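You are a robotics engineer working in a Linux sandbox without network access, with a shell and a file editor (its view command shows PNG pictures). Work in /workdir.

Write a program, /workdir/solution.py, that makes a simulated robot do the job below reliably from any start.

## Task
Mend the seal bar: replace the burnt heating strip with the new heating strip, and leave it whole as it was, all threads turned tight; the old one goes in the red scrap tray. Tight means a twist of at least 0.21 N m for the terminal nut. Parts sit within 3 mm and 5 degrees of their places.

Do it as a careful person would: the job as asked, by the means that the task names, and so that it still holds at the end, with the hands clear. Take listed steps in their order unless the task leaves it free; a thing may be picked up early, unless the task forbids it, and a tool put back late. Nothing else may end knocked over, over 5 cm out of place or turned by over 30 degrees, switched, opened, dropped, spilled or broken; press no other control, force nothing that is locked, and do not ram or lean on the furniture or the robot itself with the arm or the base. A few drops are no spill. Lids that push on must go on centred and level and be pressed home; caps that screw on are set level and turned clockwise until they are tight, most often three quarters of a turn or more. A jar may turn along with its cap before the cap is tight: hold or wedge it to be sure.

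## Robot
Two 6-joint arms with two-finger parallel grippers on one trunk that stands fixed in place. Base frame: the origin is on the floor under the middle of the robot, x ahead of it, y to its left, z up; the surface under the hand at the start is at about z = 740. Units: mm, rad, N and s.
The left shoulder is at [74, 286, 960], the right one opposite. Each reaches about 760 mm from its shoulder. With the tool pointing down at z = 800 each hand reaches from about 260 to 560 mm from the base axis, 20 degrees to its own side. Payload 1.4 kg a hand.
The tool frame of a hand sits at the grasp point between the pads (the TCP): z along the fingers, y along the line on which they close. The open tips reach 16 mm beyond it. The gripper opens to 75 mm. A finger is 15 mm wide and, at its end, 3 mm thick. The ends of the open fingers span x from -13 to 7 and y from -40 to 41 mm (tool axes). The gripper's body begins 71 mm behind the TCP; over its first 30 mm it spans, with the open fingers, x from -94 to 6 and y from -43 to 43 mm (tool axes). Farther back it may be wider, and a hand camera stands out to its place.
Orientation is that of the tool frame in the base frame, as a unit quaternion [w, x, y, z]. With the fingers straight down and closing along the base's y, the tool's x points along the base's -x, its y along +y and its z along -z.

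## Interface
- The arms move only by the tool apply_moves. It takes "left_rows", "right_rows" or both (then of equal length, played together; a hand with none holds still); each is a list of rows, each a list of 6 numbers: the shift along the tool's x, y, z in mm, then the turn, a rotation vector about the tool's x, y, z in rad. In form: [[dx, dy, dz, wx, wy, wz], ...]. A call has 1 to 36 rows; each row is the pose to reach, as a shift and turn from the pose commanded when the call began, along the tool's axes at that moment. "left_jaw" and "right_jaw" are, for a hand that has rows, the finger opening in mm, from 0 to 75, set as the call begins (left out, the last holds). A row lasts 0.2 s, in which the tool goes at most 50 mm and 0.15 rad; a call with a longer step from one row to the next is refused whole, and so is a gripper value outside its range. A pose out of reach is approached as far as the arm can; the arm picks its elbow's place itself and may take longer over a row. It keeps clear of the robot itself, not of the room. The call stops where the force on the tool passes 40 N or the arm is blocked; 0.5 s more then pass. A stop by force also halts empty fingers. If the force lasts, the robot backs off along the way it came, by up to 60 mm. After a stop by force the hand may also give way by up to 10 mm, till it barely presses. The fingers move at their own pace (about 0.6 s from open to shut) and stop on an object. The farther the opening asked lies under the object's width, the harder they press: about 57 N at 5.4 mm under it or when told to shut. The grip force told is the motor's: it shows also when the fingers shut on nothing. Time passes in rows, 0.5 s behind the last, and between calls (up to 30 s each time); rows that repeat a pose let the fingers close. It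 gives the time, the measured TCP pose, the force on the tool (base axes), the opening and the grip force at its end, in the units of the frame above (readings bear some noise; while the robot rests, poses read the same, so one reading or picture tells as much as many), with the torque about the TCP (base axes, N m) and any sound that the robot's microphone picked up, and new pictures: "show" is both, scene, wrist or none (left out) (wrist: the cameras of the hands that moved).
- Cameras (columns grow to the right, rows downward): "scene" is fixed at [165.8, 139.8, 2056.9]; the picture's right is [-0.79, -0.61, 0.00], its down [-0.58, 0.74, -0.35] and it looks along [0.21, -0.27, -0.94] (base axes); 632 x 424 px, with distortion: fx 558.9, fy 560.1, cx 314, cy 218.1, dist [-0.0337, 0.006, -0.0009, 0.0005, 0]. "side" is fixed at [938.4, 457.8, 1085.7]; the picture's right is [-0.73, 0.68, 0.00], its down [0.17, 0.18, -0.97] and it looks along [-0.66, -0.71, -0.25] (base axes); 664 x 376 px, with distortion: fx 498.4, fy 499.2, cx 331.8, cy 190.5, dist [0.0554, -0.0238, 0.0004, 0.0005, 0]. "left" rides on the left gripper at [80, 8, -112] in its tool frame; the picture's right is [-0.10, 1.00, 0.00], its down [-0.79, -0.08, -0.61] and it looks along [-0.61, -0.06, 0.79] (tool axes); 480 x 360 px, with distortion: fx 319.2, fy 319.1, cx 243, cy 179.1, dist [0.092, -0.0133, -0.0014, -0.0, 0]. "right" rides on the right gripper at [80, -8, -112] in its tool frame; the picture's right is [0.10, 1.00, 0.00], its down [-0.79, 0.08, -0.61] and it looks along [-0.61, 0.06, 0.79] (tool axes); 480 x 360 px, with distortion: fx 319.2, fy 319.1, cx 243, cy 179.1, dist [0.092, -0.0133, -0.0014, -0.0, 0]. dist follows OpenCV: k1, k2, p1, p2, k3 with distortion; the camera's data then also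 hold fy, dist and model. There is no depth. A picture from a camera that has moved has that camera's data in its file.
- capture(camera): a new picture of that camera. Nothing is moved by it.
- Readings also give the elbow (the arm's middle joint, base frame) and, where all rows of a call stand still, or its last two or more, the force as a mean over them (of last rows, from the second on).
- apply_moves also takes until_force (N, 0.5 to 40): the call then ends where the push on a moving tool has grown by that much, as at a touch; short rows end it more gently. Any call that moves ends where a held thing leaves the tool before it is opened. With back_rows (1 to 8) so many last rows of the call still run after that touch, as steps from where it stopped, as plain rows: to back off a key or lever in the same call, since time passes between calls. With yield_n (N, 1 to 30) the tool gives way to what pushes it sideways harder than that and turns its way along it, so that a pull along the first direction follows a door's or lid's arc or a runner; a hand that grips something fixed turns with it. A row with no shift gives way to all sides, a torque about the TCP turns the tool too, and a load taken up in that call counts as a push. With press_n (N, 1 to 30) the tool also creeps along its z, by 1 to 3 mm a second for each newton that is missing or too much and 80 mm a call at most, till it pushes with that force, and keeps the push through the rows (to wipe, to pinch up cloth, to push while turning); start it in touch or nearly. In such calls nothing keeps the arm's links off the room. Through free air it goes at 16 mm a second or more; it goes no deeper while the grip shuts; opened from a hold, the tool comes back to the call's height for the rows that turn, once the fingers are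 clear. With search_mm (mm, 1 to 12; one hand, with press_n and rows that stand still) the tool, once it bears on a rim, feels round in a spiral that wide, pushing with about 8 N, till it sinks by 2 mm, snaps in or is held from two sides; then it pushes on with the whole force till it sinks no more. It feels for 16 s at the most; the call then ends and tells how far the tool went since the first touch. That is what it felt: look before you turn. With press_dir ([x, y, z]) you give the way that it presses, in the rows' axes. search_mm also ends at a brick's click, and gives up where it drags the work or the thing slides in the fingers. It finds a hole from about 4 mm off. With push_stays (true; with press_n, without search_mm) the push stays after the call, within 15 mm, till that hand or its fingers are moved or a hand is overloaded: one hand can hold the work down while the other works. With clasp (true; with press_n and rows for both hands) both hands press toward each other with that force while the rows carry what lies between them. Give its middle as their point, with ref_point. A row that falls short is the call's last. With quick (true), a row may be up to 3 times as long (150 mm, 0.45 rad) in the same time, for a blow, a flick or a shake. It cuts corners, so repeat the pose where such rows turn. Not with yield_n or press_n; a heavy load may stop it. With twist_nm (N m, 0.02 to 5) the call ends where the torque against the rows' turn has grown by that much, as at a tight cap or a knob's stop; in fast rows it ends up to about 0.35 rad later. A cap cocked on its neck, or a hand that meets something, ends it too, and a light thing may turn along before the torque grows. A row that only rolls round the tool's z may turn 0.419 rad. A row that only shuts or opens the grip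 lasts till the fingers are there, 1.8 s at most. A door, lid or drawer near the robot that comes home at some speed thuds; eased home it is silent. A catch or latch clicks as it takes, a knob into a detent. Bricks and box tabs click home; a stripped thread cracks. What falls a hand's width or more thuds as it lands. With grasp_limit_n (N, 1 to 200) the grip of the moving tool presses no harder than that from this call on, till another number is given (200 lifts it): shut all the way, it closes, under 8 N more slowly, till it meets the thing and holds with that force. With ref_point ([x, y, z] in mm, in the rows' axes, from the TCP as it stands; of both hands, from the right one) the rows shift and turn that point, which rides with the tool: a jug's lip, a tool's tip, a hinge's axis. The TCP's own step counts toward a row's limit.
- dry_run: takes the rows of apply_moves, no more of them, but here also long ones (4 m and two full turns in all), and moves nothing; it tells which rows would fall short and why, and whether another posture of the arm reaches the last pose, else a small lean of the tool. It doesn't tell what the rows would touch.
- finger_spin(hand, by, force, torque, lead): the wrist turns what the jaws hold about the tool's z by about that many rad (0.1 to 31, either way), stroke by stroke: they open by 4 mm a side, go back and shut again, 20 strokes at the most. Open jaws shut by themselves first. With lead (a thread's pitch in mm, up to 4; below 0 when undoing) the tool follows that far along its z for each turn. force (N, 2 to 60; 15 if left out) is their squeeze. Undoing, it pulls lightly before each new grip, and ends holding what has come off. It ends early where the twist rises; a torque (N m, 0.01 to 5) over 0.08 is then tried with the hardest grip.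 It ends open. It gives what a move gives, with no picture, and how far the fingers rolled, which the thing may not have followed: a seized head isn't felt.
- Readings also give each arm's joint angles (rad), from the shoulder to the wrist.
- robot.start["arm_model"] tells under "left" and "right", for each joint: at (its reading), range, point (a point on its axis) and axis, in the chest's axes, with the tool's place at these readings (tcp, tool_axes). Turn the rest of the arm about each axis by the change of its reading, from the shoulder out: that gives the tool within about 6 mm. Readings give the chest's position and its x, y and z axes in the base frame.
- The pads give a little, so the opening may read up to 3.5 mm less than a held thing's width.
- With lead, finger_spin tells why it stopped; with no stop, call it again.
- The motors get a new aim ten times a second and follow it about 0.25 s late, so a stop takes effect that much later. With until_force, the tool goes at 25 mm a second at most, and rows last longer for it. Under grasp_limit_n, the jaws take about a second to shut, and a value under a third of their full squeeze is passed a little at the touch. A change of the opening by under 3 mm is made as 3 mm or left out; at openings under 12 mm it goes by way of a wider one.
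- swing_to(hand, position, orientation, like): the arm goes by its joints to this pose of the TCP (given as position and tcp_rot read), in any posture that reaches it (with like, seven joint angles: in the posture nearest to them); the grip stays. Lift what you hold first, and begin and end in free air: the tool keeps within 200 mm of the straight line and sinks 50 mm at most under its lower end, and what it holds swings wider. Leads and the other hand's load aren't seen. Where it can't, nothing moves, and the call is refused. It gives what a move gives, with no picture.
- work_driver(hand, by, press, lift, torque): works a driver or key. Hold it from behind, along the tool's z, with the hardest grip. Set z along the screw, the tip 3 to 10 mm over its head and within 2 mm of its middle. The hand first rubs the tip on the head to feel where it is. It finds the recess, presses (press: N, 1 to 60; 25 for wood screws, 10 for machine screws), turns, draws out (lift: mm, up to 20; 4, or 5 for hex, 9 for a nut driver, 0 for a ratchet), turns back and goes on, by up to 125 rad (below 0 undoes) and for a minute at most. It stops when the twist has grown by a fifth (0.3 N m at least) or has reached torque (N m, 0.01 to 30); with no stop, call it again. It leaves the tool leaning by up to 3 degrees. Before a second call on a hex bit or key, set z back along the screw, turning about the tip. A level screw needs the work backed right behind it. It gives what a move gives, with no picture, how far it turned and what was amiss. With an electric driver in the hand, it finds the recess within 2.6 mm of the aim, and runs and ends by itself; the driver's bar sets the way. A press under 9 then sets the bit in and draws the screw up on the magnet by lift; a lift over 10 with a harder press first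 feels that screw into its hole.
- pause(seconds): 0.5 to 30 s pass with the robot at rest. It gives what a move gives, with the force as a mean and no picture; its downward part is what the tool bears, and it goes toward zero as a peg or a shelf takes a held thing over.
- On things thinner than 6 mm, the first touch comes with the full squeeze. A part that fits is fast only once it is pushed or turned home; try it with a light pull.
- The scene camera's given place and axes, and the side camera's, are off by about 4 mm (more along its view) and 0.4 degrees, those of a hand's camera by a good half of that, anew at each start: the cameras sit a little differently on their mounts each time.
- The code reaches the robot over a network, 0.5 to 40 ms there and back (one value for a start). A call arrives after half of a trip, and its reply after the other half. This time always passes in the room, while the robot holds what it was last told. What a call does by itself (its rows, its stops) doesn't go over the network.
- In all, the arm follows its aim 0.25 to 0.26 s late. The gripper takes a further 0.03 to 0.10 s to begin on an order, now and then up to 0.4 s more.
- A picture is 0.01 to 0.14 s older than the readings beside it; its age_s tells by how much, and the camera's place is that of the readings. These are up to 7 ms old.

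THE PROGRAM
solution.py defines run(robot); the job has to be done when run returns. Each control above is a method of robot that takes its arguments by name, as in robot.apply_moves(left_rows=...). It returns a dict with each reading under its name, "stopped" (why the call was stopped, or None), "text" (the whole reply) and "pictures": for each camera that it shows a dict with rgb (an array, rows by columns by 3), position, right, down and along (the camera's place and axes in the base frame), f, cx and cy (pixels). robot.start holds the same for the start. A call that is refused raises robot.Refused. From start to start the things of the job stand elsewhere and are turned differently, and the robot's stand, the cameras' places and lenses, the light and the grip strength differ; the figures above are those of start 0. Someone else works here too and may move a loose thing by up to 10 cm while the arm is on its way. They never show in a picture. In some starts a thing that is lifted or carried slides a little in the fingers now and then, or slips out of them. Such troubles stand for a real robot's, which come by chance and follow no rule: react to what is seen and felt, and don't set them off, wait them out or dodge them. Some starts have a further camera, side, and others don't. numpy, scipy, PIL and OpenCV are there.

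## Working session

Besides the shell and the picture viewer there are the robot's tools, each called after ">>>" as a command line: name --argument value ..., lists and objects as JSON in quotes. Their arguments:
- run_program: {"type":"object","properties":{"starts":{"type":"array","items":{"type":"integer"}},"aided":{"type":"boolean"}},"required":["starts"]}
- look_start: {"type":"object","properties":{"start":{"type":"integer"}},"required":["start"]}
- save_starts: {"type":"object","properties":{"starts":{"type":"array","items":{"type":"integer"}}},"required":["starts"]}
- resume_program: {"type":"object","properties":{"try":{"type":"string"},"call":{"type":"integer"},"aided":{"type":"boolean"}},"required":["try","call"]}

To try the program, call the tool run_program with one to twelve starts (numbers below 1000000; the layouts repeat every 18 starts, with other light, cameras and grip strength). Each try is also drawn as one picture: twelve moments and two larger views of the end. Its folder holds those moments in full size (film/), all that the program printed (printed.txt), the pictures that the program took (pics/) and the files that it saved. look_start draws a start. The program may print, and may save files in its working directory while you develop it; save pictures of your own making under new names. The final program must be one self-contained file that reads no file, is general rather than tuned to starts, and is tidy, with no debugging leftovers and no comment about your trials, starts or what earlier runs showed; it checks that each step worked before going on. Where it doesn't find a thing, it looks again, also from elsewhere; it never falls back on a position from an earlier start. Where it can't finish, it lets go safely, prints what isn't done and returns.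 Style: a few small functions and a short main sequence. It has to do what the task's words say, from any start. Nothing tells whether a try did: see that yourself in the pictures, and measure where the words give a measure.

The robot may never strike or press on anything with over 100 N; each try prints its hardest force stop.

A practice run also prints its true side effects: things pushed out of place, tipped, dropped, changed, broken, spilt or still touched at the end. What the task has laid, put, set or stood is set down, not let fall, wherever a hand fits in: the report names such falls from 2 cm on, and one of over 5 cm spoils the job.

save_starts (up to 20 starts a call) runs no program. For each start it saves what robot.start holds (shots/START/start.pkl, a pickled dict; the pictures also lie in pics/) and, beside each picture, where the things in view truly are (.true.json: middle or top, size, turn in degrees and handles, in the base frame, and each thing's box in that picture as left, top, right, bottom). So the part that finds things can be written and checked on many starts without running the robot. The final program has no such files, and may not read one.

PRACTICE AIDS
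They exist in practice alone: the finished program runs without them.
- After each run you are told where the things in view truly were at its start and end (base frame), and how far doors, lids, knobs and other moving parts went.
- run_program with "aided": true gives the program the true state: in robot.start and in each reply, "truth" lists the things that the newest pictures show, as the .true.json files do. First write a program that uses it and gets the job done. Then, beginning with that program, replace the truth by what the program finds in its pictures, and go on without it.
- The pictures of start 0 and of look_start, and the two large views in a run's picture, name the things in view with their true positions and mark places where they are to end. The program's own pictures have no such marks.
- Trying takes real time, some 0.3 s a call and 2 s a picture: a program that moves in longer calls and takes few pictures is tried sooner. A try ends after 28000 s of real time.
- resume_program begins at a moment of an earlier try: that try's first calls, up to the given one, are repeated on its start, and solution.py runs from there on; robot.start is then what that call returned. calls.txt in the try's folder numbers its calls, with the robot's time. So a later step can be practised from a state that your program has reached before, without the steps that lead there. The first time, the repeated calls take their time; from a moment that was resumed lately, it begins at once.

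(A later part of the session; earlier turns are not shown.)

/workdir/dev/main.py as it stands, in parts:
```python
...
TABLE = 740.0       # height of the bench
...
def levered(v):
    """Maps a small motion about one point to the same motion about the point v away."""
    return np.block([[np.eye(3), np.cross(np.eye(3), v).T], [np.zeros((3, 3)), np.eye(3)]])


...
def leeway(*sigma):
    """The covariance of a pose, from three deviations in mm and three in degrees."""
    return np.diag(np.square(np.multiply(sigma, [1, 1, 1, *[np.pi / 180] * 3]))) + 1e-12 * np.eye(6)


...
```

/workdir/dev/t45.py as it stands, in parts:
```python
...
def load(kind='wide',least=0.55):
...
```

```bash
cd /workdir; for f in runs/03[123]*/dbg.txt; do awk -v r=$f '/^STEP/{k=$2} /fingers 0/{getline x; print r, k, $0}' $f; done | sed 's/runs.//; s/.dbg.txt//' | head -60; export OMP_NUM_THREADS=2 OPENBLAS_NUM_THREADS=2; python dev/t45.py firm sag sag,tool sag,tool,link,own,sign,viewbias
```

```text
031_start36 1   fingers 0.87 (2.0 2.4 -0.6|-0.0 0.0 -0.0)
031_start37 1   fingers 0.82 (0.1 -0.6 0.6|0.0 0.0 0.0)
031_start37 3   fingers 0.89 (-1.0 -1.8 -1.4|0.0 -0.0 -0.0)
031_start39 1   fingers 0.81 (-1.6 -1.2 0.6|0.0 -0.0 0.0)
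031_start41 1   fingers 0.91 (-1.2 2.5 -0.5|-0.0 -0.0 0.0)
031_start41 3   fingers 0.89 (-3.2 -1.7 2.7|-0.0 -0.0 0.0)
031_start42 1   fingers 0.91 (-0.3 -0.9 1.8|-0.0 0.0 0.0)
031_start46 1   fingers 0.87 (-2.9 2.1 -2.1|0.0 -0.0 -0.0)
031_start46 3   fingers 0.89 (-4.7 2.6 1.0|-0.0 -0.0 -0.0)
031_start46 7   fingers 0.87 (0.1 0.0 -0.2|0.0 0.0 -0.0)
031_start48 1   fingers 0.91 (-1.5 -0.0 -1.2|-0.0 -0.0 0.0)
031_start48 1   fingers 0.89 (0.0 -0.0 -0.1|-0.0 0.0 0.0)
031_start48 3   fingers 0.90 (-1.2 0.1 3.2|-0.0 0.0 0.0)
031_start51 1   fingers 0.86 (-2.0 0.3 4.3|-0.0 0.0 -0.0)
031_start51 5   fingers 0.86 (0.0 0.0 0.1|-0.0 0.0 0.0)
033_start56 1   fingers 0.89 (-2.1 -3.1 -1.7|0.0 -0.0 0.0)
033_start56 2   fingers 0.86 (-2.0 2.4 -0.4|-0.0 -0.0 -0.0)
033_start56 14   fingers 0.89 (0.0 -0.0 -0.1|-0.0 0.0 0.0)
033_start58 1   fingers 0.89 (-1.9 1.6 -0.8|-0.0 -0.0 0.0)
033_start58 16   fingers 0.87 (0.2 -0.0 -0.5|-0.0 0.0 0.0)
033_start61 1   fingers 0.94 (-1.2 0.7 -1.9|-0.0 -0.0 0.0)
033_start63 1   fingers 0.87 (-1.7 -1.9 1.5|0.0 -0.0 0.0)
033_start63 10   fingers 0.87 (-0.4 0.1 0.7|0.0 0.0 -0.0)
033_start66 1   fingers 0.90 (1.1 -0.1 -4.4|-0.0 -0.0 -0.0)
033_start66 3   fingers 0.88 (-0.1 -0.6 -3.2|0.0 -0.0 0.0)
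033_start66 3   fingers 0.89 (-0.0 0.0 0.0|0.0 0.0 -0.0)
033_start68 1   fingers 0.56 (-3.9 2.7 -0.3|-0.0 -0.0 -0.0)
033_start68 3   fingers 0.85 (0.4 -0.1 0.6|0.0 0.0 -0.0)
033_start68 11   fingers 0.83 (0.0 0.0 0.1|-0.0 0.0 -0.0)
033_start68 13   fingers 0.70 (0.2 -0.0 -0.2|0.0 0.0 0.0)
033_start69 1   fingers 0.85 (-4.2 -0.9 4.0|-0.0 -0.0 0.0)
033_start69 11   fingers 0.89 (0.1 0.0 0.1|-0.0 0.0 0.0)
033_start70 1   fingers 0.91 (-2.7 -0.3 -0.5|0.0 -0.0 -0.0)
033_start70 5   fingers 0.87 (-0.3 0.0 0.4|0.0 0.0 -0.0)
033_start71 1   fingers 0.81 (0.2 -0.4 -0.6|0.0 -0.0 -0.0)
033_start71 2   fingers 0.89 (-2.4 2.5 -1.0|-0.0 -0.0 -0.0)
033_start71 3   fingers 0.81 (-0.0 0.0 0.0|0.0 -0.0 -0.0)
033_start71 10   fingers 0.83 (0.1 -0.0 -0.2|0.0 -0.0 -0.0)
033_start71 13   fingers 0.89 (0.0 -0.0 -0.0|-0.0 0.0 0.0)
[('033_start56l', 12), ('033_start56r', 45), ('033_start58r', 55), ('033_start61r', 38), ('033_start63r', 40), ('033_start66l', 25), ('033_start66r', 11), ('033_start68l', 15), ('033_start68r', 45), ('033_start69r', 35), ('033_start70r', 32), ('033_start71l', 14), ('033_start71r', 61)]
['sag'] ll/obs 10.412 428 fix0=0.41 post0=0.21 pass0=0.12 fix1=0.00 post1=0.15 pass1=0.06 sag1=0.03 fix2=0.18 post2=0.01 pass2=0.01 sag2=0.09 fix3=2.38 post3=0.16 pass3=0.01 sag3=0.70 fix4=1.04 post4=0.26 pass4=0.03 sag4=0.83 fix5=3.38 post5=0.22 pass5=0.00 sag5=0.74 basexy=9.31 basez=1.48 basetilt=0.49 baseyaw=0.00 info=1.45 floor=0.19 floorrot=0.08
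['sag', 'tool'] ll/obs 10.510 428 fix0=0.38 post0=0.11 pass0=0.13 fix1=0.11 post1=0.13 pass1=0.06 sag1=0.03 fix2=0.39 post2=0.00 pass2=0.01 sag2=0.05 fix3=2.22 post3=0.04 pass3=0.01 sag3=0.67 fix4=1.02 post4=0.16 pass4=0.02 sag4=0.00 fix5=3.39 post5=0.15 pass5=0.00 sag5=2.10 basexy=9.79 basez=0.08 basetilt=0.56 baseyaw=0.00 toolxyz=1.70 toolrot=0.28 info=1.45 floor=0.19 floorrot=0.09
['sag', 'tool', 'link', 'own', 'sign', 'viewbias'] ll/obs 10.618 428 fix0=0.38 post0=0.08 pass0=0.13 own0=0.04 fix1=0.07 post1=0.07 pass1=0.06 own1=0.04 sag1=0.04 fix2=0.16 post2=0.00 pass2=0.01 own2=0.04 sag2=0.08 fix3=2.39 post3=0.00 pass3=0.01 own3=0.21 sag3=0.38 sign3=0.10 fix4=0.97 post4=0.05 pass4=0.02 own4=0.37 sag4=0.00 sign4=0.09 fix5=3.41 post5=0.09 pass5=0.00 own5=0.04 sag5=0.35 sign5=0.28 basexy=10.09 basez=0.04 basetilt=0.60 baseyaw=0.01 toolxyz=1.49 toolrot=0.23 len=0.54 twist=0.01 info=1.23 viewbias=0.96 floor=0.19 floorrot=0.10
```

```bash
cd /workdir; cat > dev/t46.py <<'E'
import sys
sys.path.insert(0,'/workdir/dev')
import t45
from t45 import *
D=np.pi/180
def basis(x):
    T=x['T'];R=block_diag(T[:3,:3],T[:3,:3]);J=x['J']
    lever=(levered(T[:3,:3]@(CM))@J)[2]/100
    return np.c_[J,J*lever,levered(T[:3,3]-[400,0,TABLE]),R]
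CM=np.array([-5,0,-110.])
def K_of(o,FIX,POST,PASS,kap=1):
    q=np.array([x['q'] for x in o]);mv=np.array([x['moves'] for x in o]);B=np.array([basis(x) for x in o])
    apart=((q[:,None]-q)**2).sum(2)[...,None];fresh=0.7**np.abs(mv[:,None]-mv)[...,None]
    sh=FIX+POST*np.exp(-kap*apart)+PASS*np.exp(-10*apart)*fresh
    return ((B[:,None]*sh[:,:,None])@B.transpose(0,2,1)).transpose(0,2,1,3).reshape(6*len(o),-1),B
FIX=np.r_[np.radians([.5,.5,.5,2.5,1.2,3.3, 0,.15,.15,.7,.5,.5]),10,10,3,np.radians([.6,.6,.3]),2,2,2.5,np.radians([.25,.25,.25])]**2+1e-14
POST=np.r_[np.radians([.12,.13,.05,.08,.17,.15]),np.zeros(18)]**2
PASS=np.r_[np.radians([.13,.06,.03,.05,.05,.05]),np.zeros(18)]**2
s=np.r_[[1/D]*12,1,1,1,[1/D]*3,1,1,1,[1/D]*3]
if __name__=='__main__':
  sets=load('firm');H=0;g=0
  for name,A,o in sets:
    K,B=K_of(o,FIX,POST,PASS);N=block_diag(*[2.1*x['noise']+leeway(.18,.18,.18,.08,.08,.08) for x in o]);y=np.concatenate([x['e'] for x in o])
    Ki=inv(K+N);B=B.reshape(-1,24);G=(B*FIX);m=G.T@Ki@y;sd=np.sqrt(FIX-np.einsum('ij,ik,kj->j',G,Ki,G))
    print(name[-3:],'%3d'%len(o),m*s);H=H+B.T@Ki@B;g=g+B.T@Ki@y
  print('sd     ',sd*s);C=inv(H+np.diag(1/FIX/4))
  print('common ',C@g*s);print('sd     ',np.sqrt(np.diag(C))*s)
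E
export OMP_NUM_THREADS=2 OPENBLAS_NUM_THREADS=2; time python dev/t46.py
```

```text
56l  12 [-0.25 -0.01  0.06  1.5  -0.56 -0.31  0.   -0.07 -0.05 -0.34 -0.02 -0.    1.93  4.59 -0.07 -0.39  0.07  0.06  0.58  1.02 -0.77  0.04 -0.03 -0.01]
56r  89 [-0.14  0.23  0.11 -1.81 -0.77  4.13  0.   -0.05  0.06 -0.42  0.14  0.01 -8.78 -3.86 -0.19 -0.26 -0.34 -0.07  1.36 -0.38 -3.46  0.02 -0.1   0.03]
58r 109 [-0.57  0.5   0.   -0.59 -1.58  4.56  0.   -0.05  0.07 -0.74 -0.07  0.01  8.3  -3.47  1.49 -0.47 -0.98 -0.15  1.39 -0.4  -1.96 -0.35  0.12  0.03]
61r  75 [-0.09  0.22  0.33  1.81  0.31  0.8   0.   -0.07  0.04 -0.6  -0.04 -0.03 15.6   0.65 -0.48 -0.57 -1.15  0.04  1.87 -0.08 -2.14 -0.41 -0.05  0.01]
63r  80 [-0.41  0.44  0.47  2.19 -1.35 -6.42  0.   -0.11 -0.13 -0.    0.3   0.06 18.32  1.94 -0.05  0.05 -1.01 -0.07 -0.45 -0.65 -6.11 -0.05  0.23 -0.03]
66l  25 [-0.1   0.06 -0.09 -0.76  1.21 -3.65  0.   -0.1   0.03 -0.03  0.    0.03 -6.31 -2.17  2.97  0.84  0.2   0.08  2.84  1.52 -3.52  0.34 -0.18  0.  ]
66r  11 [-0.19  0.01 -0.02  2.59 -0.89  4.32  0.    0.01  0.01 -0.05  0.29  0.    4.71  0.84  0.32  0.47  0.04 -0.05  1.53 -0.69 -0.92 -0.04  0.31  0.03]
68l  15 [ 0.47  0.38  0.44  1.97  1.39 -1.01  0.   -0.03  0.07  0.18  0.   -0.   12.37 -6.57  1.7   0.39 -0.55 -0.19  2.01  1.02 -1.09 -0.14  0.31 -0.01]
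68r  45 [-0.43  0.45  0.51  4.58  0.84 -0.53  0.    0.   -0.   -0.67  0.07  0.08 24.73 -0.51  0.68  0.13 -0.59 -0.04  1.63  0.42 -4.37  0.11  0.35 -0.01]
69r  69 [ 0.09 -0.14  0.32 -0.53  1.48  1.57  0.   -0.09  0.07 -0.4   0.34  0.03 -4.43 12.11  0.27  0.06 -0.55 -0.05  0.07 -0.21 -2.79 -0.13  0.21  0.01]
70r  32 [-0.11 -0.38  0.55  3.04  0.94 -3.48  0.   -0.03 -0.19 -0.92  0.    0.05 14.73 -0.9  -1.31 -0.29 -0.17  0.03  1.66 -0.33 -1.52  0.13  0.34 -0.02]
71l  14 [-0.04  0.12  0.15  0.55 -0.2   3.47  0.   -0.03 -0.05 -0.62 -0.01 -0.01  1.83 14.96  0.48 -0.61  0.15 -0.07  0.    0.83 -1.05  0.    0.08 -0.03]
71r 121 [ 0.43  0.27 -0.11 -2.3   0.58 -2.32  0.   -0.1   0.09 -0.56 -0.53  0.26 -8.21  9.52  4.28 -0.2  -0.81  0.06  2.22 -0.41 -0.24 -0.15  0.14 -0.01]
sd      [0.27 0.31 0.2  0.24 0.16 0.28 0.   0.05 0.08 0.22 0.36 0.49 1.59 1.64 1.84 0.14 0.2  0.25 0.51 0.36 1.19 0.1  0.13 0.25]
common  [-0.06  0.63  0.29  0.82  0.08  0.09  0.   -0.07  0.06 -0.58 -0.3   1.36  7.39  1.61  3.4  -0.07 -0.9  -0.11  1.51  0.24 -3.01 -0.1   0.29  0.06]
sd      [0.21 0.27 0.2  0.7  0.34 0.93 0.   0.05 0.07 0.25 0.28 0.83 2.88 2.91 1.59 0.18 0.2  0.2  0.66 0.68 1.06 0.09 0.1  0.45]
real	0m1.061s
user	0m1.431s
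sys	0m0.091s
```

```bash
cd /workdir/dev && wc -l main.py && sed -n 1,400p main.py
```

```text
1195 main.py
"""Replaces the burnt heating strip of a seal bar.

Every part is known as a small solid model. The scene camera finds the parts roughly. The hand cameras then lay the
models' outlines on their pictures, which tells where a part is, how it sits in the fingers and how far the arm's own
readings are off. Poses are 4 x 4 matrices; lengths are in mm and angles in rad.
"""
from contextlib import suppress
from itertools import chain, product

import cv2
import numpy as np
from numpy.linalg import inv, norm
from scipy.linalg import block_diag
from scipy.ndimage import distance_transform_edt, label
from scipy.spatial import ConvexHull
from scipy.spatial.transform import Rotation

TABLE = 740.0       # height of the bench
BEAM = (185, 880)   # the beam that bears the arms, with some room round it, ends at this x and z
STUD = 158.0        # the two studs stand this far from the middle of the bar
STUD_TOP = 65.0     # heights over the bench: the top of a stud,
SHANK = 54.0        # the shoulder under its thread
CARRY = 90.0        # and the level at which things are carried
CELL = 3.0          # grain of the map of the bench
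MAP = np.mgrid[60:820:CELL, -640:500:CELL].transpose(1, 2, 0)
LEANS = np.radians([0, 12, 22, 30, 38, 45])    # of the hand at work,
TILTS = np.radians(np.linspace(-30, 48, 6))    # and when it turns a fallen part over
NUT_TURNS = 6.0     # turns between a tight nut and a free one, at 1 mm a turn
SEEN = 0.33         # share of its outline by which a part counts as seen,
CLEAR = 0.47        # and as seen clearly
TIGHT = 0.38        # twist (N m) to be read at a tight nut; it includes the friction of the wrist
ATTEMPTS = 6
TAPS = [0.85 * k ** 0.5 * np.array([np.cos(2.4 * k), np.sin(2.4 * k)]) for k in range(28)]    # where to feel for a stud


class Mishap(Exception):
    """A step did not work out."""


# ---------------------------------------------------------------- poses

def pose(p=(0, 0, 0), turn=(0, 0, 0)):
    T = np.eye(4)
    T[:3, :3] = turn if np.shape(turn) == (3, 3) else Rotation.from_rotvec(turn).as_matrix()
    T[:3, 3] = p
    return T


def flat(x=0.0, y=0.0, z=0.0, yaw=0.0):
    c, s = np.cos(yaw), np.sin(yaw)
    return np.array([[c, -s, 0, x], [s, c, 0, y], [0, 0, 1, z], [0, 0, 0, 1.0]])


def pinch(p, heading=0.0, lean=0.0):
    """The tool pose with the fingertips at p, pointing down and leaning so that they point towards the heading."""
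    return flat(*p, heading) @ pose(turn=(0, np.pi - lean, 0)) @ flat(1.2 - 6.1 * lean, 0, -14.7)


def gap(A, B):
    """The shift and turn that lead from pose B to pose A."""
    return np.r_[A[:3, 3] - B[:3, 3], Rotation.from_matrix(A[:3, :3] @ B[:3, :3].T).as_rotvec()]


def nudge(T, v):
    return pose(T[:3, 3] + v[:3], Rotation.from_rotvec(v[3:]).as_matrix() @ T[:3, :3])


def up(T, height):
    return flat(z=height) @ T


def carry(T, points):
    return np.asarray(points, float) @ T[:3, :3].T + T[:3, 3]


def unit(v):
    return v / (norm(v, axis=-1, keepdims=True) + 1e-12)


def levered(v):
    """Maps a small motion about one point to the same motion about the point v away."""
    return np.block([[np.eye(3), np.cross(np.eye(3), v).T], [np.zeros((3, 3)), np.eye(3)]])


def cell_of(p):
    return tuple(np.clip(np.rint((p[:2] - MAP[0, 0]) / CELL), 0, np.array(MAP.shape[:2]) - 1).astype(int))


def leeway(*sigma):
    """The covariance of a pose, from three deviations in mm and three in degrees."""
    return np.diag(np.square(np.multiply(sigma, [1, 1, 1, *[np.pi / 180] * 3]))) + 1e-12 * np.eye(6)


def loose(mm, degrees):
    return leeway(mm, mm, 0.1, 0, 0, degrees)


# ---------------------------------------------------------------- models

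GREEN, STEEL, BRASS, BLACK = (105, 135, 115), (150, 150, 150), (140, 105, 25), (35, 36, 38)
TAN, MICA, BURNT, BROWN, RED = (145, 105, 62), (170, 155, 120), (70, 50, 42), (62, 36, 28), (130, 35, 35)
PLATE = (151, 151, 151)
FLANKS = {BRASS: (90, 85, 25), PLATE: GREEN}    # upright faces of metal mirror the bench


def tone(colour):
    return np.log(np.add(colour, 20.0))


class Solid:
    """A convex body, with points along its edges (place, step to the next one, normals of both faces)."""

    def __init__(self, corners, colour, spacing=3.0):
        hull = ConvexHull(corners)
        self.corners, self.planes = hull.points[hull.vertices], np.unique(hull.equations.round(6), axis=0)
        self.tones = tone(np.where(np.abs(self.planes[:, 2:3]) > 0.5, colour, FLANKS.get(colour, colour)))
        rows = []
        for (i, k), j in np.ndenumerate(hull.neighbors):
            n1, n2 = hull.equations[[i, j], :3]
            if spacing and i < j and n1 @ n2 < 0.9999:
                a, b = hull.points[np.delete(hull.simplices[i], k)]
                count = int(norm(b - a) / spacing) + 1
                rows += [[a + (b - a) * (s + 0.5) / count, (b - a) / count, n1, n2] for s in range(count)]
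        self.edges = np.reshape(rows, (-1, 4, 3))


def box(x, y, z, colour, spacing=3.0):
    return Solid([(a, b, c) for a in x for b in y for c in z], colour, spacing)


def disc(x, radius, z, colour):
    turns = np.linspace(0, 2 * np.pi, 32 if radius > 6 else 16, endpoint=False)
    return Solid([(x + radius * np.cos(a), radius * np.sin(a), c) for a in turns for c in z], colour, 2.0)


def finger(side):
    """Only the tip has edges to be looked for; the rest just hides things."""
    cuts = [(14.7, -7, 0, 2.7), (-8, -26.4, 0.3, 6.7), (-45, -64, 0.3, 21), (-70, -94, -2, 30)]
    rings = [[(x, side * y, z) for x in (4.6, back) for y in (inner, outer)] for z, back, inner, outer in cuts]
    return [Solid(rings[k] + rings[k + 1], BLACK, 0 if k else 1.5) for k in range(3)]


ENDS = (1, -1)
FINGERS = {side: finger(side) for side in ENDS}
PALM = [box((-94, 6), (-70, 70), (-100, -60), BLACK, 0)]
JIG = [box((-189.7, 189.7), (-33.5, 33.5), (0, 4), PLATE, 5)] + [
    box(np.multiply(a, x), np.multiply(b, y), (4, 18.7), STEEL)
    for a in ENDS for b in ENDS for x, y in (((161.5, 179), (19.5, 25.1)), ((179, 184.2), (2.5, 25.1)))]
BAR = [box((-175, 175), (-15.8, 15.8), (4, 26), STEEL, 4), box((-148, 148), (-3.5, 3.5), (26, 36), BROWN, 4)] + [
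    disc(a * STUD, *rest) for a in ENDS
    for rest in ((10, (26, 36), BROWN), (2.95, (36, STUD_TOP), STEEL))]
EYELETS = [disc(a * STUD, 11, (0.5, 3.6), BRASS) for a in ENDS]
NEW_STRIP, OLD_STRIP = ([box((-148.5, 148.5), (-7, 7), (0, 4), colour, 4)] + EYELETS for colour in (MICA, BURNT))
COVER = [box((-144, 144), (-10.9, 10.9), (13, 16), TAN)] + [box((-144, 144), (a * 8, a * 10.9), (0, 13), TAN) for a in ENDS]
CLAMP = [box((-13, 13), (-13, 13), (0, 14), BLACK, 2), box((13, 26), (-13, 13), (3.5, 14), BLACK, 2),
         disc(0, 3.7, (-0.02, 14.02), (8, 8, 8))]
NUT = [disc(0, 14.04, (5, 16), BRASS), disc(0, 7, (0, 5), BRASS), disc(0, 3.4, (-0.02, 16.02), (55, 52, 20))]
REST = [box((-102, 102), (-13, 13), (0, 3), PLATE, 5)] + [box((a * 102, a * 118), (-50, 50), (0, 14), PLATE) for a in ENDS]
TRAY = [box((-186, 186), (-39, 39), (0, 4), RED, 0)] + [    # only the outside of its rim shows as an edge
    box(np.multiply(a, x), np.multiply(a, y), z, RED, spacing) for a in ENDS for x, y, z, spacing in (
        ((-186, 186), (35, 41.5), (0, 24), 0), ((-176, 176), (41, 41.8), (22, 24), 5),
        ((183, 189), (-38, 38), (0, 24), 0), ((188.5, 189.3), (-28, 28), (22, 24), 3))]


class Part:
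    """A thing and its place. `turns` are the yaws at which it looks the same, `falls` the other ways in which it can
    lie, `span` its length and width between the fingers, `grips` the points and headings at which the fingertips may
    hold it, `core` the point by which it is turned over, `seat` its place on the bar, `rims` the levels at which it may
    catch on the way there and `tail` the distance to the end of a long part."""

    def __init__(self, name, solids, place=None, turns=2, falls=(), span=(0, 0), grips=(), core=(0, 0, 0),
                 seat=np.eye(4), rims=(), tail=0.0):
        self.name, self.solids, self.place = name, solids, place
        self.span, self.grips, self.core, self.seat, self.tail = span, grips, core, seat, tail
        self.rims = np.subtract(rims, seat[2, 3])
        self.turns = [flat(yaw=2 * np.pi * k / turns) for k in range(turns)]
        self.rests = [pose(turn=np.radians((roll, pitch, 0))) for roll, pitch in ((0, 0), *falls)]
        self.lay = self.refuge = None     # where it last lay, and where it can be set down
        self.lost = self.astray = False   # whether it has to be found anew, and whether it may lie askew on something

    def moved(self, motion):
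        return Part(self.name, self.solids, motion @ self.place)

    def corners(self):
        return carry(self.place, np.concatenate([solid.corners for solid in self.solids]))

    def width(self, grip):
        return norm(self.span * grip[:2, 1])

    def resting(self, place, level):
        """The place, raised or lowered till the part touches the level."""
        return up(place, level - self.moved(place @ inv(self.place)).corners()[:, 2].min())

    def fallen(self):
        return self.astray or self.place[2, 2] < 0.999


# ---------------------------------------------------------------- seeing

class View:
    """A picture and the place of its camera."""

    def __init__(self, pic, place=None):
        self.pic, self.rgb, self.f, self.slopes = pic, pic["rgb"].astype(np.float32), pic["f"], {}
        axes = Rotation.from_matrix(np.column_stack([pic["right"], pic["down"], pic["along"]])).as_matrix()
        self.place = pose(pic["position"], axes) if place is None else place

    def pixels(self, xy):
        k1, k2, p1, p2, k3 = self.pic.get("dist", np.zeros(5))
        x, y = xy[..., 0], xy[..., 1]
        r2 = np.minimum(x * x + y * y, 1.5)
        k = 1 + r2 * (k1 + r2 * (k2 + r2 * k3))
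        u = x * k + 2 * p1 * x * y + p2 * (r2 + 2 * x * x)
        v = y * k + 2 * p2 * x * y + p1 * (r2 + 2 * y * y)
        return np.stack([self.f * u + self.pic["cx"], self.pic.get("fy", self.f) * v + self.pic["cy"]], -1)

    def shows(self, xy):
        px = self.pixels(xy)
        return ((px > 3) & (px < np.array(self.rgb.shape[1::-1]) - 4)).all(-1)

    def sample(self, image, xy):
        return cv2.remap(image, self.pixels(xy).astype(np.float32), None, cv2.INTER_LINEAR)

    def slope(self, blur):
        """The colour gradients along columns and rows, relative to the brightness round about."""
        if blur not in self.slopes:
            smooth = cv2.GaussianBlur(self.rgb, (0, 0), blur)
            level = cv2.GaussianBlur(self.rgb, (0, 0), 3 + 1.5 * blur) + 0.18 * self.rgb.mean()
            gain = 2.5 * np.hypot(blur, 1.0) / 8
            self.slopes[blur] = [cv2.Sobel(smooth, cv2.CV_32F, *d) * gain / level for d in ((1, 0), (0, 1))]
        return self.slopes[blur]

    def from_above(self, z):
        """The picture laid out on the map at the level z, in tones relative to the bench's green; nan where unseen."""
        c = carry(inv(self.place), np.insert(MAP, 2, z, axis=2))
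        xy = c[..., :2] / np.maximum(c[..., 2:], 1)
        rgb, shown = self.sample(cv2.GaussianBlur(self.rgb, (0, 0), 0.7), xy), self.shows(xy)
        greenness = 3 * rgb[..., 1] - 2 * rgb[..., 0] - rgb[..., 2]
        bench = np.median(rgb[shown & (greenness >= np.percentile(greenness[shown], 80))], axis=0)
        return np.where(shown[..., None], tone(rgb * np.divide(GREEN, bench)) - tone(GREEN), np.nan)


def cast(camera, parts, xy):
    """The depth, tone and normal of what the rays through xy meet first."""
    rays = np.c_[xy, np.ones(len(xy))]
    depth, tones, normal = np.full(len(xy), 1e5), np.tile(tone(GREEN), (len(xy), 1)), np.zeros((len(xy), 3))
    for part in parts:
        T = inv(camera) @ part.place
        for solid in part.solids:
            c, hit = carry(T, solid.corners), np.arange(len(xy))
            if c[:, 2].min() > 1:
                span = c[:, :2] / c[:, 2:]
                hit = np.flatnonzero(((xy >= span.min(0)) & (xy <= span.max(0))).all(1))
            n = solid.planes[:, :3] @ T[:3, :3].T
            rate = rays[hit] @ n.T + 1e-12
            t = (n @ T[:3, 3] - solid.planes[:, 3]) / rate
            entries = np.where(rate < 0, t, -np.inf)
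            enter = entries.max(1)
            good = (enter < np.where(rate > 0, t, np.inf).min(1)) & (enter > 0) & (enter < depth[hit])
            hit, face = hit[good], entries.argmax(1)[good]
            depth[hit], tones[hit], normal[hit] = enter[good], solid.tones[face], n[face]
    return depth, tones, normal


class Outline:
    """The points on the edges of the movers that a view should show, with the change of colour expected at each."""

    def __init__(self, view, movers, others):
        rows = []
        for part in movers:
            T = inv(view.place) @ part.place
            rows.append(np.concatenate([solid.edges for solid in part.solids]) @ T[:3, :3].T)
            rows[-1][:, 0] += T[:3, 3]
        P, along, n1, n2 = np.concatenate(rows).transpose(1, 0, 2)
        front1, front2 = (P * n1).sum(1) < 0, (P * n2).sum(1) < 0
        keep = np.where((n1 * n2).sum(1) < 0.85, front1 | front2, front1 != front2) & (P[:, 2] > 30)
        keep[keep] = view.shows(P[keep, :2] / P[keep, 2:])
        P, along = P[keep], along[keep]
        xy = P[:, :2] / P[:, 2:]
        step = (along[:, :2] - xy * along[:, 2:]) / P[:, 2:] * view.f
        across = unit(step[:, ::-1] * [1, -1])
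        rays = np.concatenate([xy + across * s / view.f for s in (0, -1.5, 1.5)])
        depth, tones, normal = (np.split(a, 3) for a in cast(view.place, movers + others, rays))
        change = tones[2] - tones[1]
        keep = (depth[0] > P[:, 2] - 0.3) & (change.any(1) | (norm(np.cross(normal[1], normal[2]), axis=1) > 0.7))
        brighter = change.mean(1, keepdims=True)
        unsure = np.abs(brighter) < 0.45    # gloss and shade may make either side the brighter one
        seek, either = unit(change - np.where(unsure, 1, 0.8) * brighter), 0.6 * unsure[:, 0]
        contrast = 0.6 * (seek * change).sum(1) + 0.2 * either
        weight = np.minimum(norm(step, axis=1) / 5, 1) * np.minimum(contrast / 0.25, 1)
        self.view, self.P, self.xy, self.across, self.weight = view, P[keep], xy[keep], across[keep], weight[keep]
        self.seek, self.either = np.float32(seek / contrast[:, None])[keep], np.float32(either / contrast)[keep]

    def match(self, xy, blur, pick=slice(None)):
        """How much of the expected change the picture has at xy (guesses by points by 2)."""
        across = np.float32(self.across[pick])
        slope = sum(self.view.sample(image, xy) * across[:, [k]] for k, image in enumerate(self.view.slope(blur)))
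        return np.einsum("hnc,nc->hn", slope, self.seek[pick]) + np.abs(slope @ np.full(3, 1 / 3, "f")) * self.either[pick]

    def motion(self, frame):
        """How the points move in the picture with shifts along and turns about the axes of the frame."""
        F = inv(self.view.place) @ frame
        axes, lever = F[:3, :3].T, self.P - F[:3, 3]
        d = np.stack([np.broadcast_to(a, lever.shape) for a in axes] + [np.cross(a, lever) for a in axes])
        return (d[..., :2] - self.xy * d[..., 2:]) / self.P[:, 2:]

    def measure(self, reach):
        """For each point, the pixels to the nearest fitting edge of the picture and how clear that edge is."""
        s = np.arange(-reach, reach + 0.1, 0.5)
        r = self.match(self.xy + s[:, None, None] * self.across / self.view.f, 0.7)
        peak = (r[1:-1] >= r[:-2]) & (r[1:-1] > r[2:])
        worth = np.where(peak, np.tanh(r[1:-1]), 0) * np.exp(-1.1 * (s[1:-1, None] / reach) ** 2)
        k, i = worth.argmax(0) + 1, np.arange(len(self.xy))
        a, b, c = r[k - 1, i], r[k, i], r[k + 1, i]
        offset = s[k] + 0.25 * np.clip((a - c) / np.minimum(a - 2 * b + c, -1e-6), -1, 1)
        return offset, np.where(worth.max(0) > 0, np.clip(1.5 * np.tanh(b) - 0.3, 0, 1), 0)

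    def guess(self, frame, root, tries):
        """The best of many random motions, refined on ever sharper pictures."""
        rng = np.random.default_rng(0)
        pick = rng.permutation(len(self.P))[:250]
        J, weight = np.tensordot(root.T, self.motion(frame)[:, pick], 1), self.weight[pick]
        pull = (J * self.across[pick]).sum(2) * self.view.f
        guesses = np.r_[np.zeros((1, 6)), rng.normal(size=(tries, 6)) * 1.2]
        for blur, scatter in ((3, 5), (3, 3), (3, 2), (1.5, 1.5), (1.5, 1), (1.5, 0.7), (0.7, 0.5), (0.7, 0.5)):
            r = np.tanh(np.maximum(self.match(self.xy[pick] + np.tensordot(guesses, J, 1), blur, pick), -0.2))
            score = r @ weight / weight.sum() - (0.003 + 0.6 / self.weight.sum()) * (guesses ** 2).sum(1)
            best = guesses[np.argsort(-score)[:30]]
            spread = np.linalg.cholesky(inv(pull @ pull.T / len(pick) * 4 / scatter ** 2 + np.eye(6) * 5 / scatter))
            guesses = np.r_[best, np.repeat(best, 15, 0) + rng.normal(size=(450, 6)) @ spread.T]
        return root @ best[0]


def fit(view, movers, others, frame, doubt, tries=600):
    """Lays the outline of the movers on the picture, within the doubt about their pose along the axes of the frame.
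    Gives the motion that does it, the share of the outline that was found and what that tells about the pose."""
    x, prior = np.zeros(6), inv(doubt)
    for reach in [0, 0] * (tries > 0) + [4, 3, 2.5, 2.5]:
        motion, here = frame @ pose(x[:3], x[3:]) @ inv(frame), frame @ pose(x[:3])
        outline = Outline(view, [part.moved(motion) for part in movers], others)
        if outline.weight.sum() < 6:
            return np.eye(4), 0.0, np.zeros((6, 6))
        if not reach:
            x += outline.guess(here, np.linalg.cholesky(doubt) * (0.4 if x.any() else 1), tries)
            continue
        offset, clear = outline.measure(reach)
        J, step = (outline.motion(here) * outline.across).sum(2).T * view.f, np.zeros(6)
        for _ in range(6):
            w = outline.weight * clear / (1 + ((offset - J @ step) / (reach / 4)) ** 2)
            info = J.T @ (J * w[:, None])
            step = np.linalg.solve(info + prior, J.T @ (w * offset) - prior @ x)
        x += step
    share = outline.weight @ (clear * (np.abs(offset - J @ step) < 1.2)) / (outline.weight.sum() + 2)
    return frame @ pose(x[:3], x[3:]) @ inv(frame), share, info


def likely_places(view, movers, allowed):
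    """Some places for the first mover, in the allowed cells of the map, at which a drawing of all the movers is most
    like the picture; each comes with its likeness."""
    origin = movers[0].place[:3, 3]
    corners = np.concatenate([part.corners() for part in movers])
    size = int(norm(corners - origin, axis=1).max() / CELL) + 6
    grid = (np.indices((2 * size + 1,) * 2) - size) * CELL
    depth, tones, _ = cast(pose(origin + [0, 0, 5000], (np.pi, 0, 0)), movers, grid.reshape(2, -1).T * [1, -1] / 5000)
    empty, by_hue = (depth > 1e4).reshape(grid.shape[1:]), np.eye(3) - 0.2
    drawing = np.dstack([(tones - tone(GREEN)).reshape(*empty.shape, 3) @ by_hue, distance_transform_edt(empty) < 3])
    drawing = cv2.GaussianBlur(np.float32(drawing), (0, 0), 0.7)
    seen = np.nan_to_num(view.from_above(origin[2] + 5000 - np.median(depth[depth < 1e4]))) @ by_hue
    seen = np.float32(np.dstack([seen, (seen ** 2).sum(2)]))
    best, yaws = np.zeros((2, *MAP.shape[:2]))
    for yaw in np.arange(-np.pi / len(movers[0].turns), np.pi / len(movers[0].turns), 2.0 / size):
        turned = cv2.warpAffine(drawing, cv2.getRotationMatrix2D((size, size), np.degrees(yaw), 1), empty.shape)
        sums = [cv2.filter2D(seen[..., k], -1, turned[..., k]) for k in range(4)]
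        likeness = allowed * 2 * sum(sums[:3]) / (sums[3] + (turned[..., :3] ** 2).sum())
        yaws[likeness > best], best = yaw, np.maximum(best, likeness)
    for _ in range(4):
        cell = np.unravel_index(best.argmax(), best.shape)
        if best[cell] > 0.35:
            yield best[cell], flat(*MAP[cell], 0, yaws[cell]) @ flat(*-origin[:2]) @ movers[0].place
        best[norm(MAP - MAP[cell], axis=2) < 20] = 0


def search(view, movers, others, allowed):
    """Motions that bring the movers to where the picture seems to show them, each with how surely it does."""
    for likeness, place in likely_places(view, movers, allowed):
        if movers[0].lost:    # it may lie on top of something
            ray = carry(inv(view.place), place[:3, 3])
            place[:3, 3] = carry(view.place, ray * min(1, cast(view.place, others, ray[None, :2] / ray[2])[0][0] / ray[2]))
        rough = place @ inv(movers[0].place)
        fine, share, _ = fit(view, [part.moved(rough) for part in movers], others, pose(place[:3, 3]), loose(6, 1.5))
        yield (likeness + share) / 2, fine @ rough


# ---------------------------------------------------------------- the arms

class Errors:
    """Learns from sightings how far a hand truly is from where it is read: a Gaussian process over offsets of the
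    joints, which change with the posture and partly with each move, and over an offset of the whole stand."""
    FIXED = np.r_[np.radians([1, 1, 1, 2, 2.5, 3]), 8, 8, 4, np.radians([0.1, 0.1, 1])] ** 2
    BY_POSTURE = np.r_[np.radians([0.15, 0.3, 0.3, 0.4, 0.4, 0.4]), np.zeros(6)] ** 2
```

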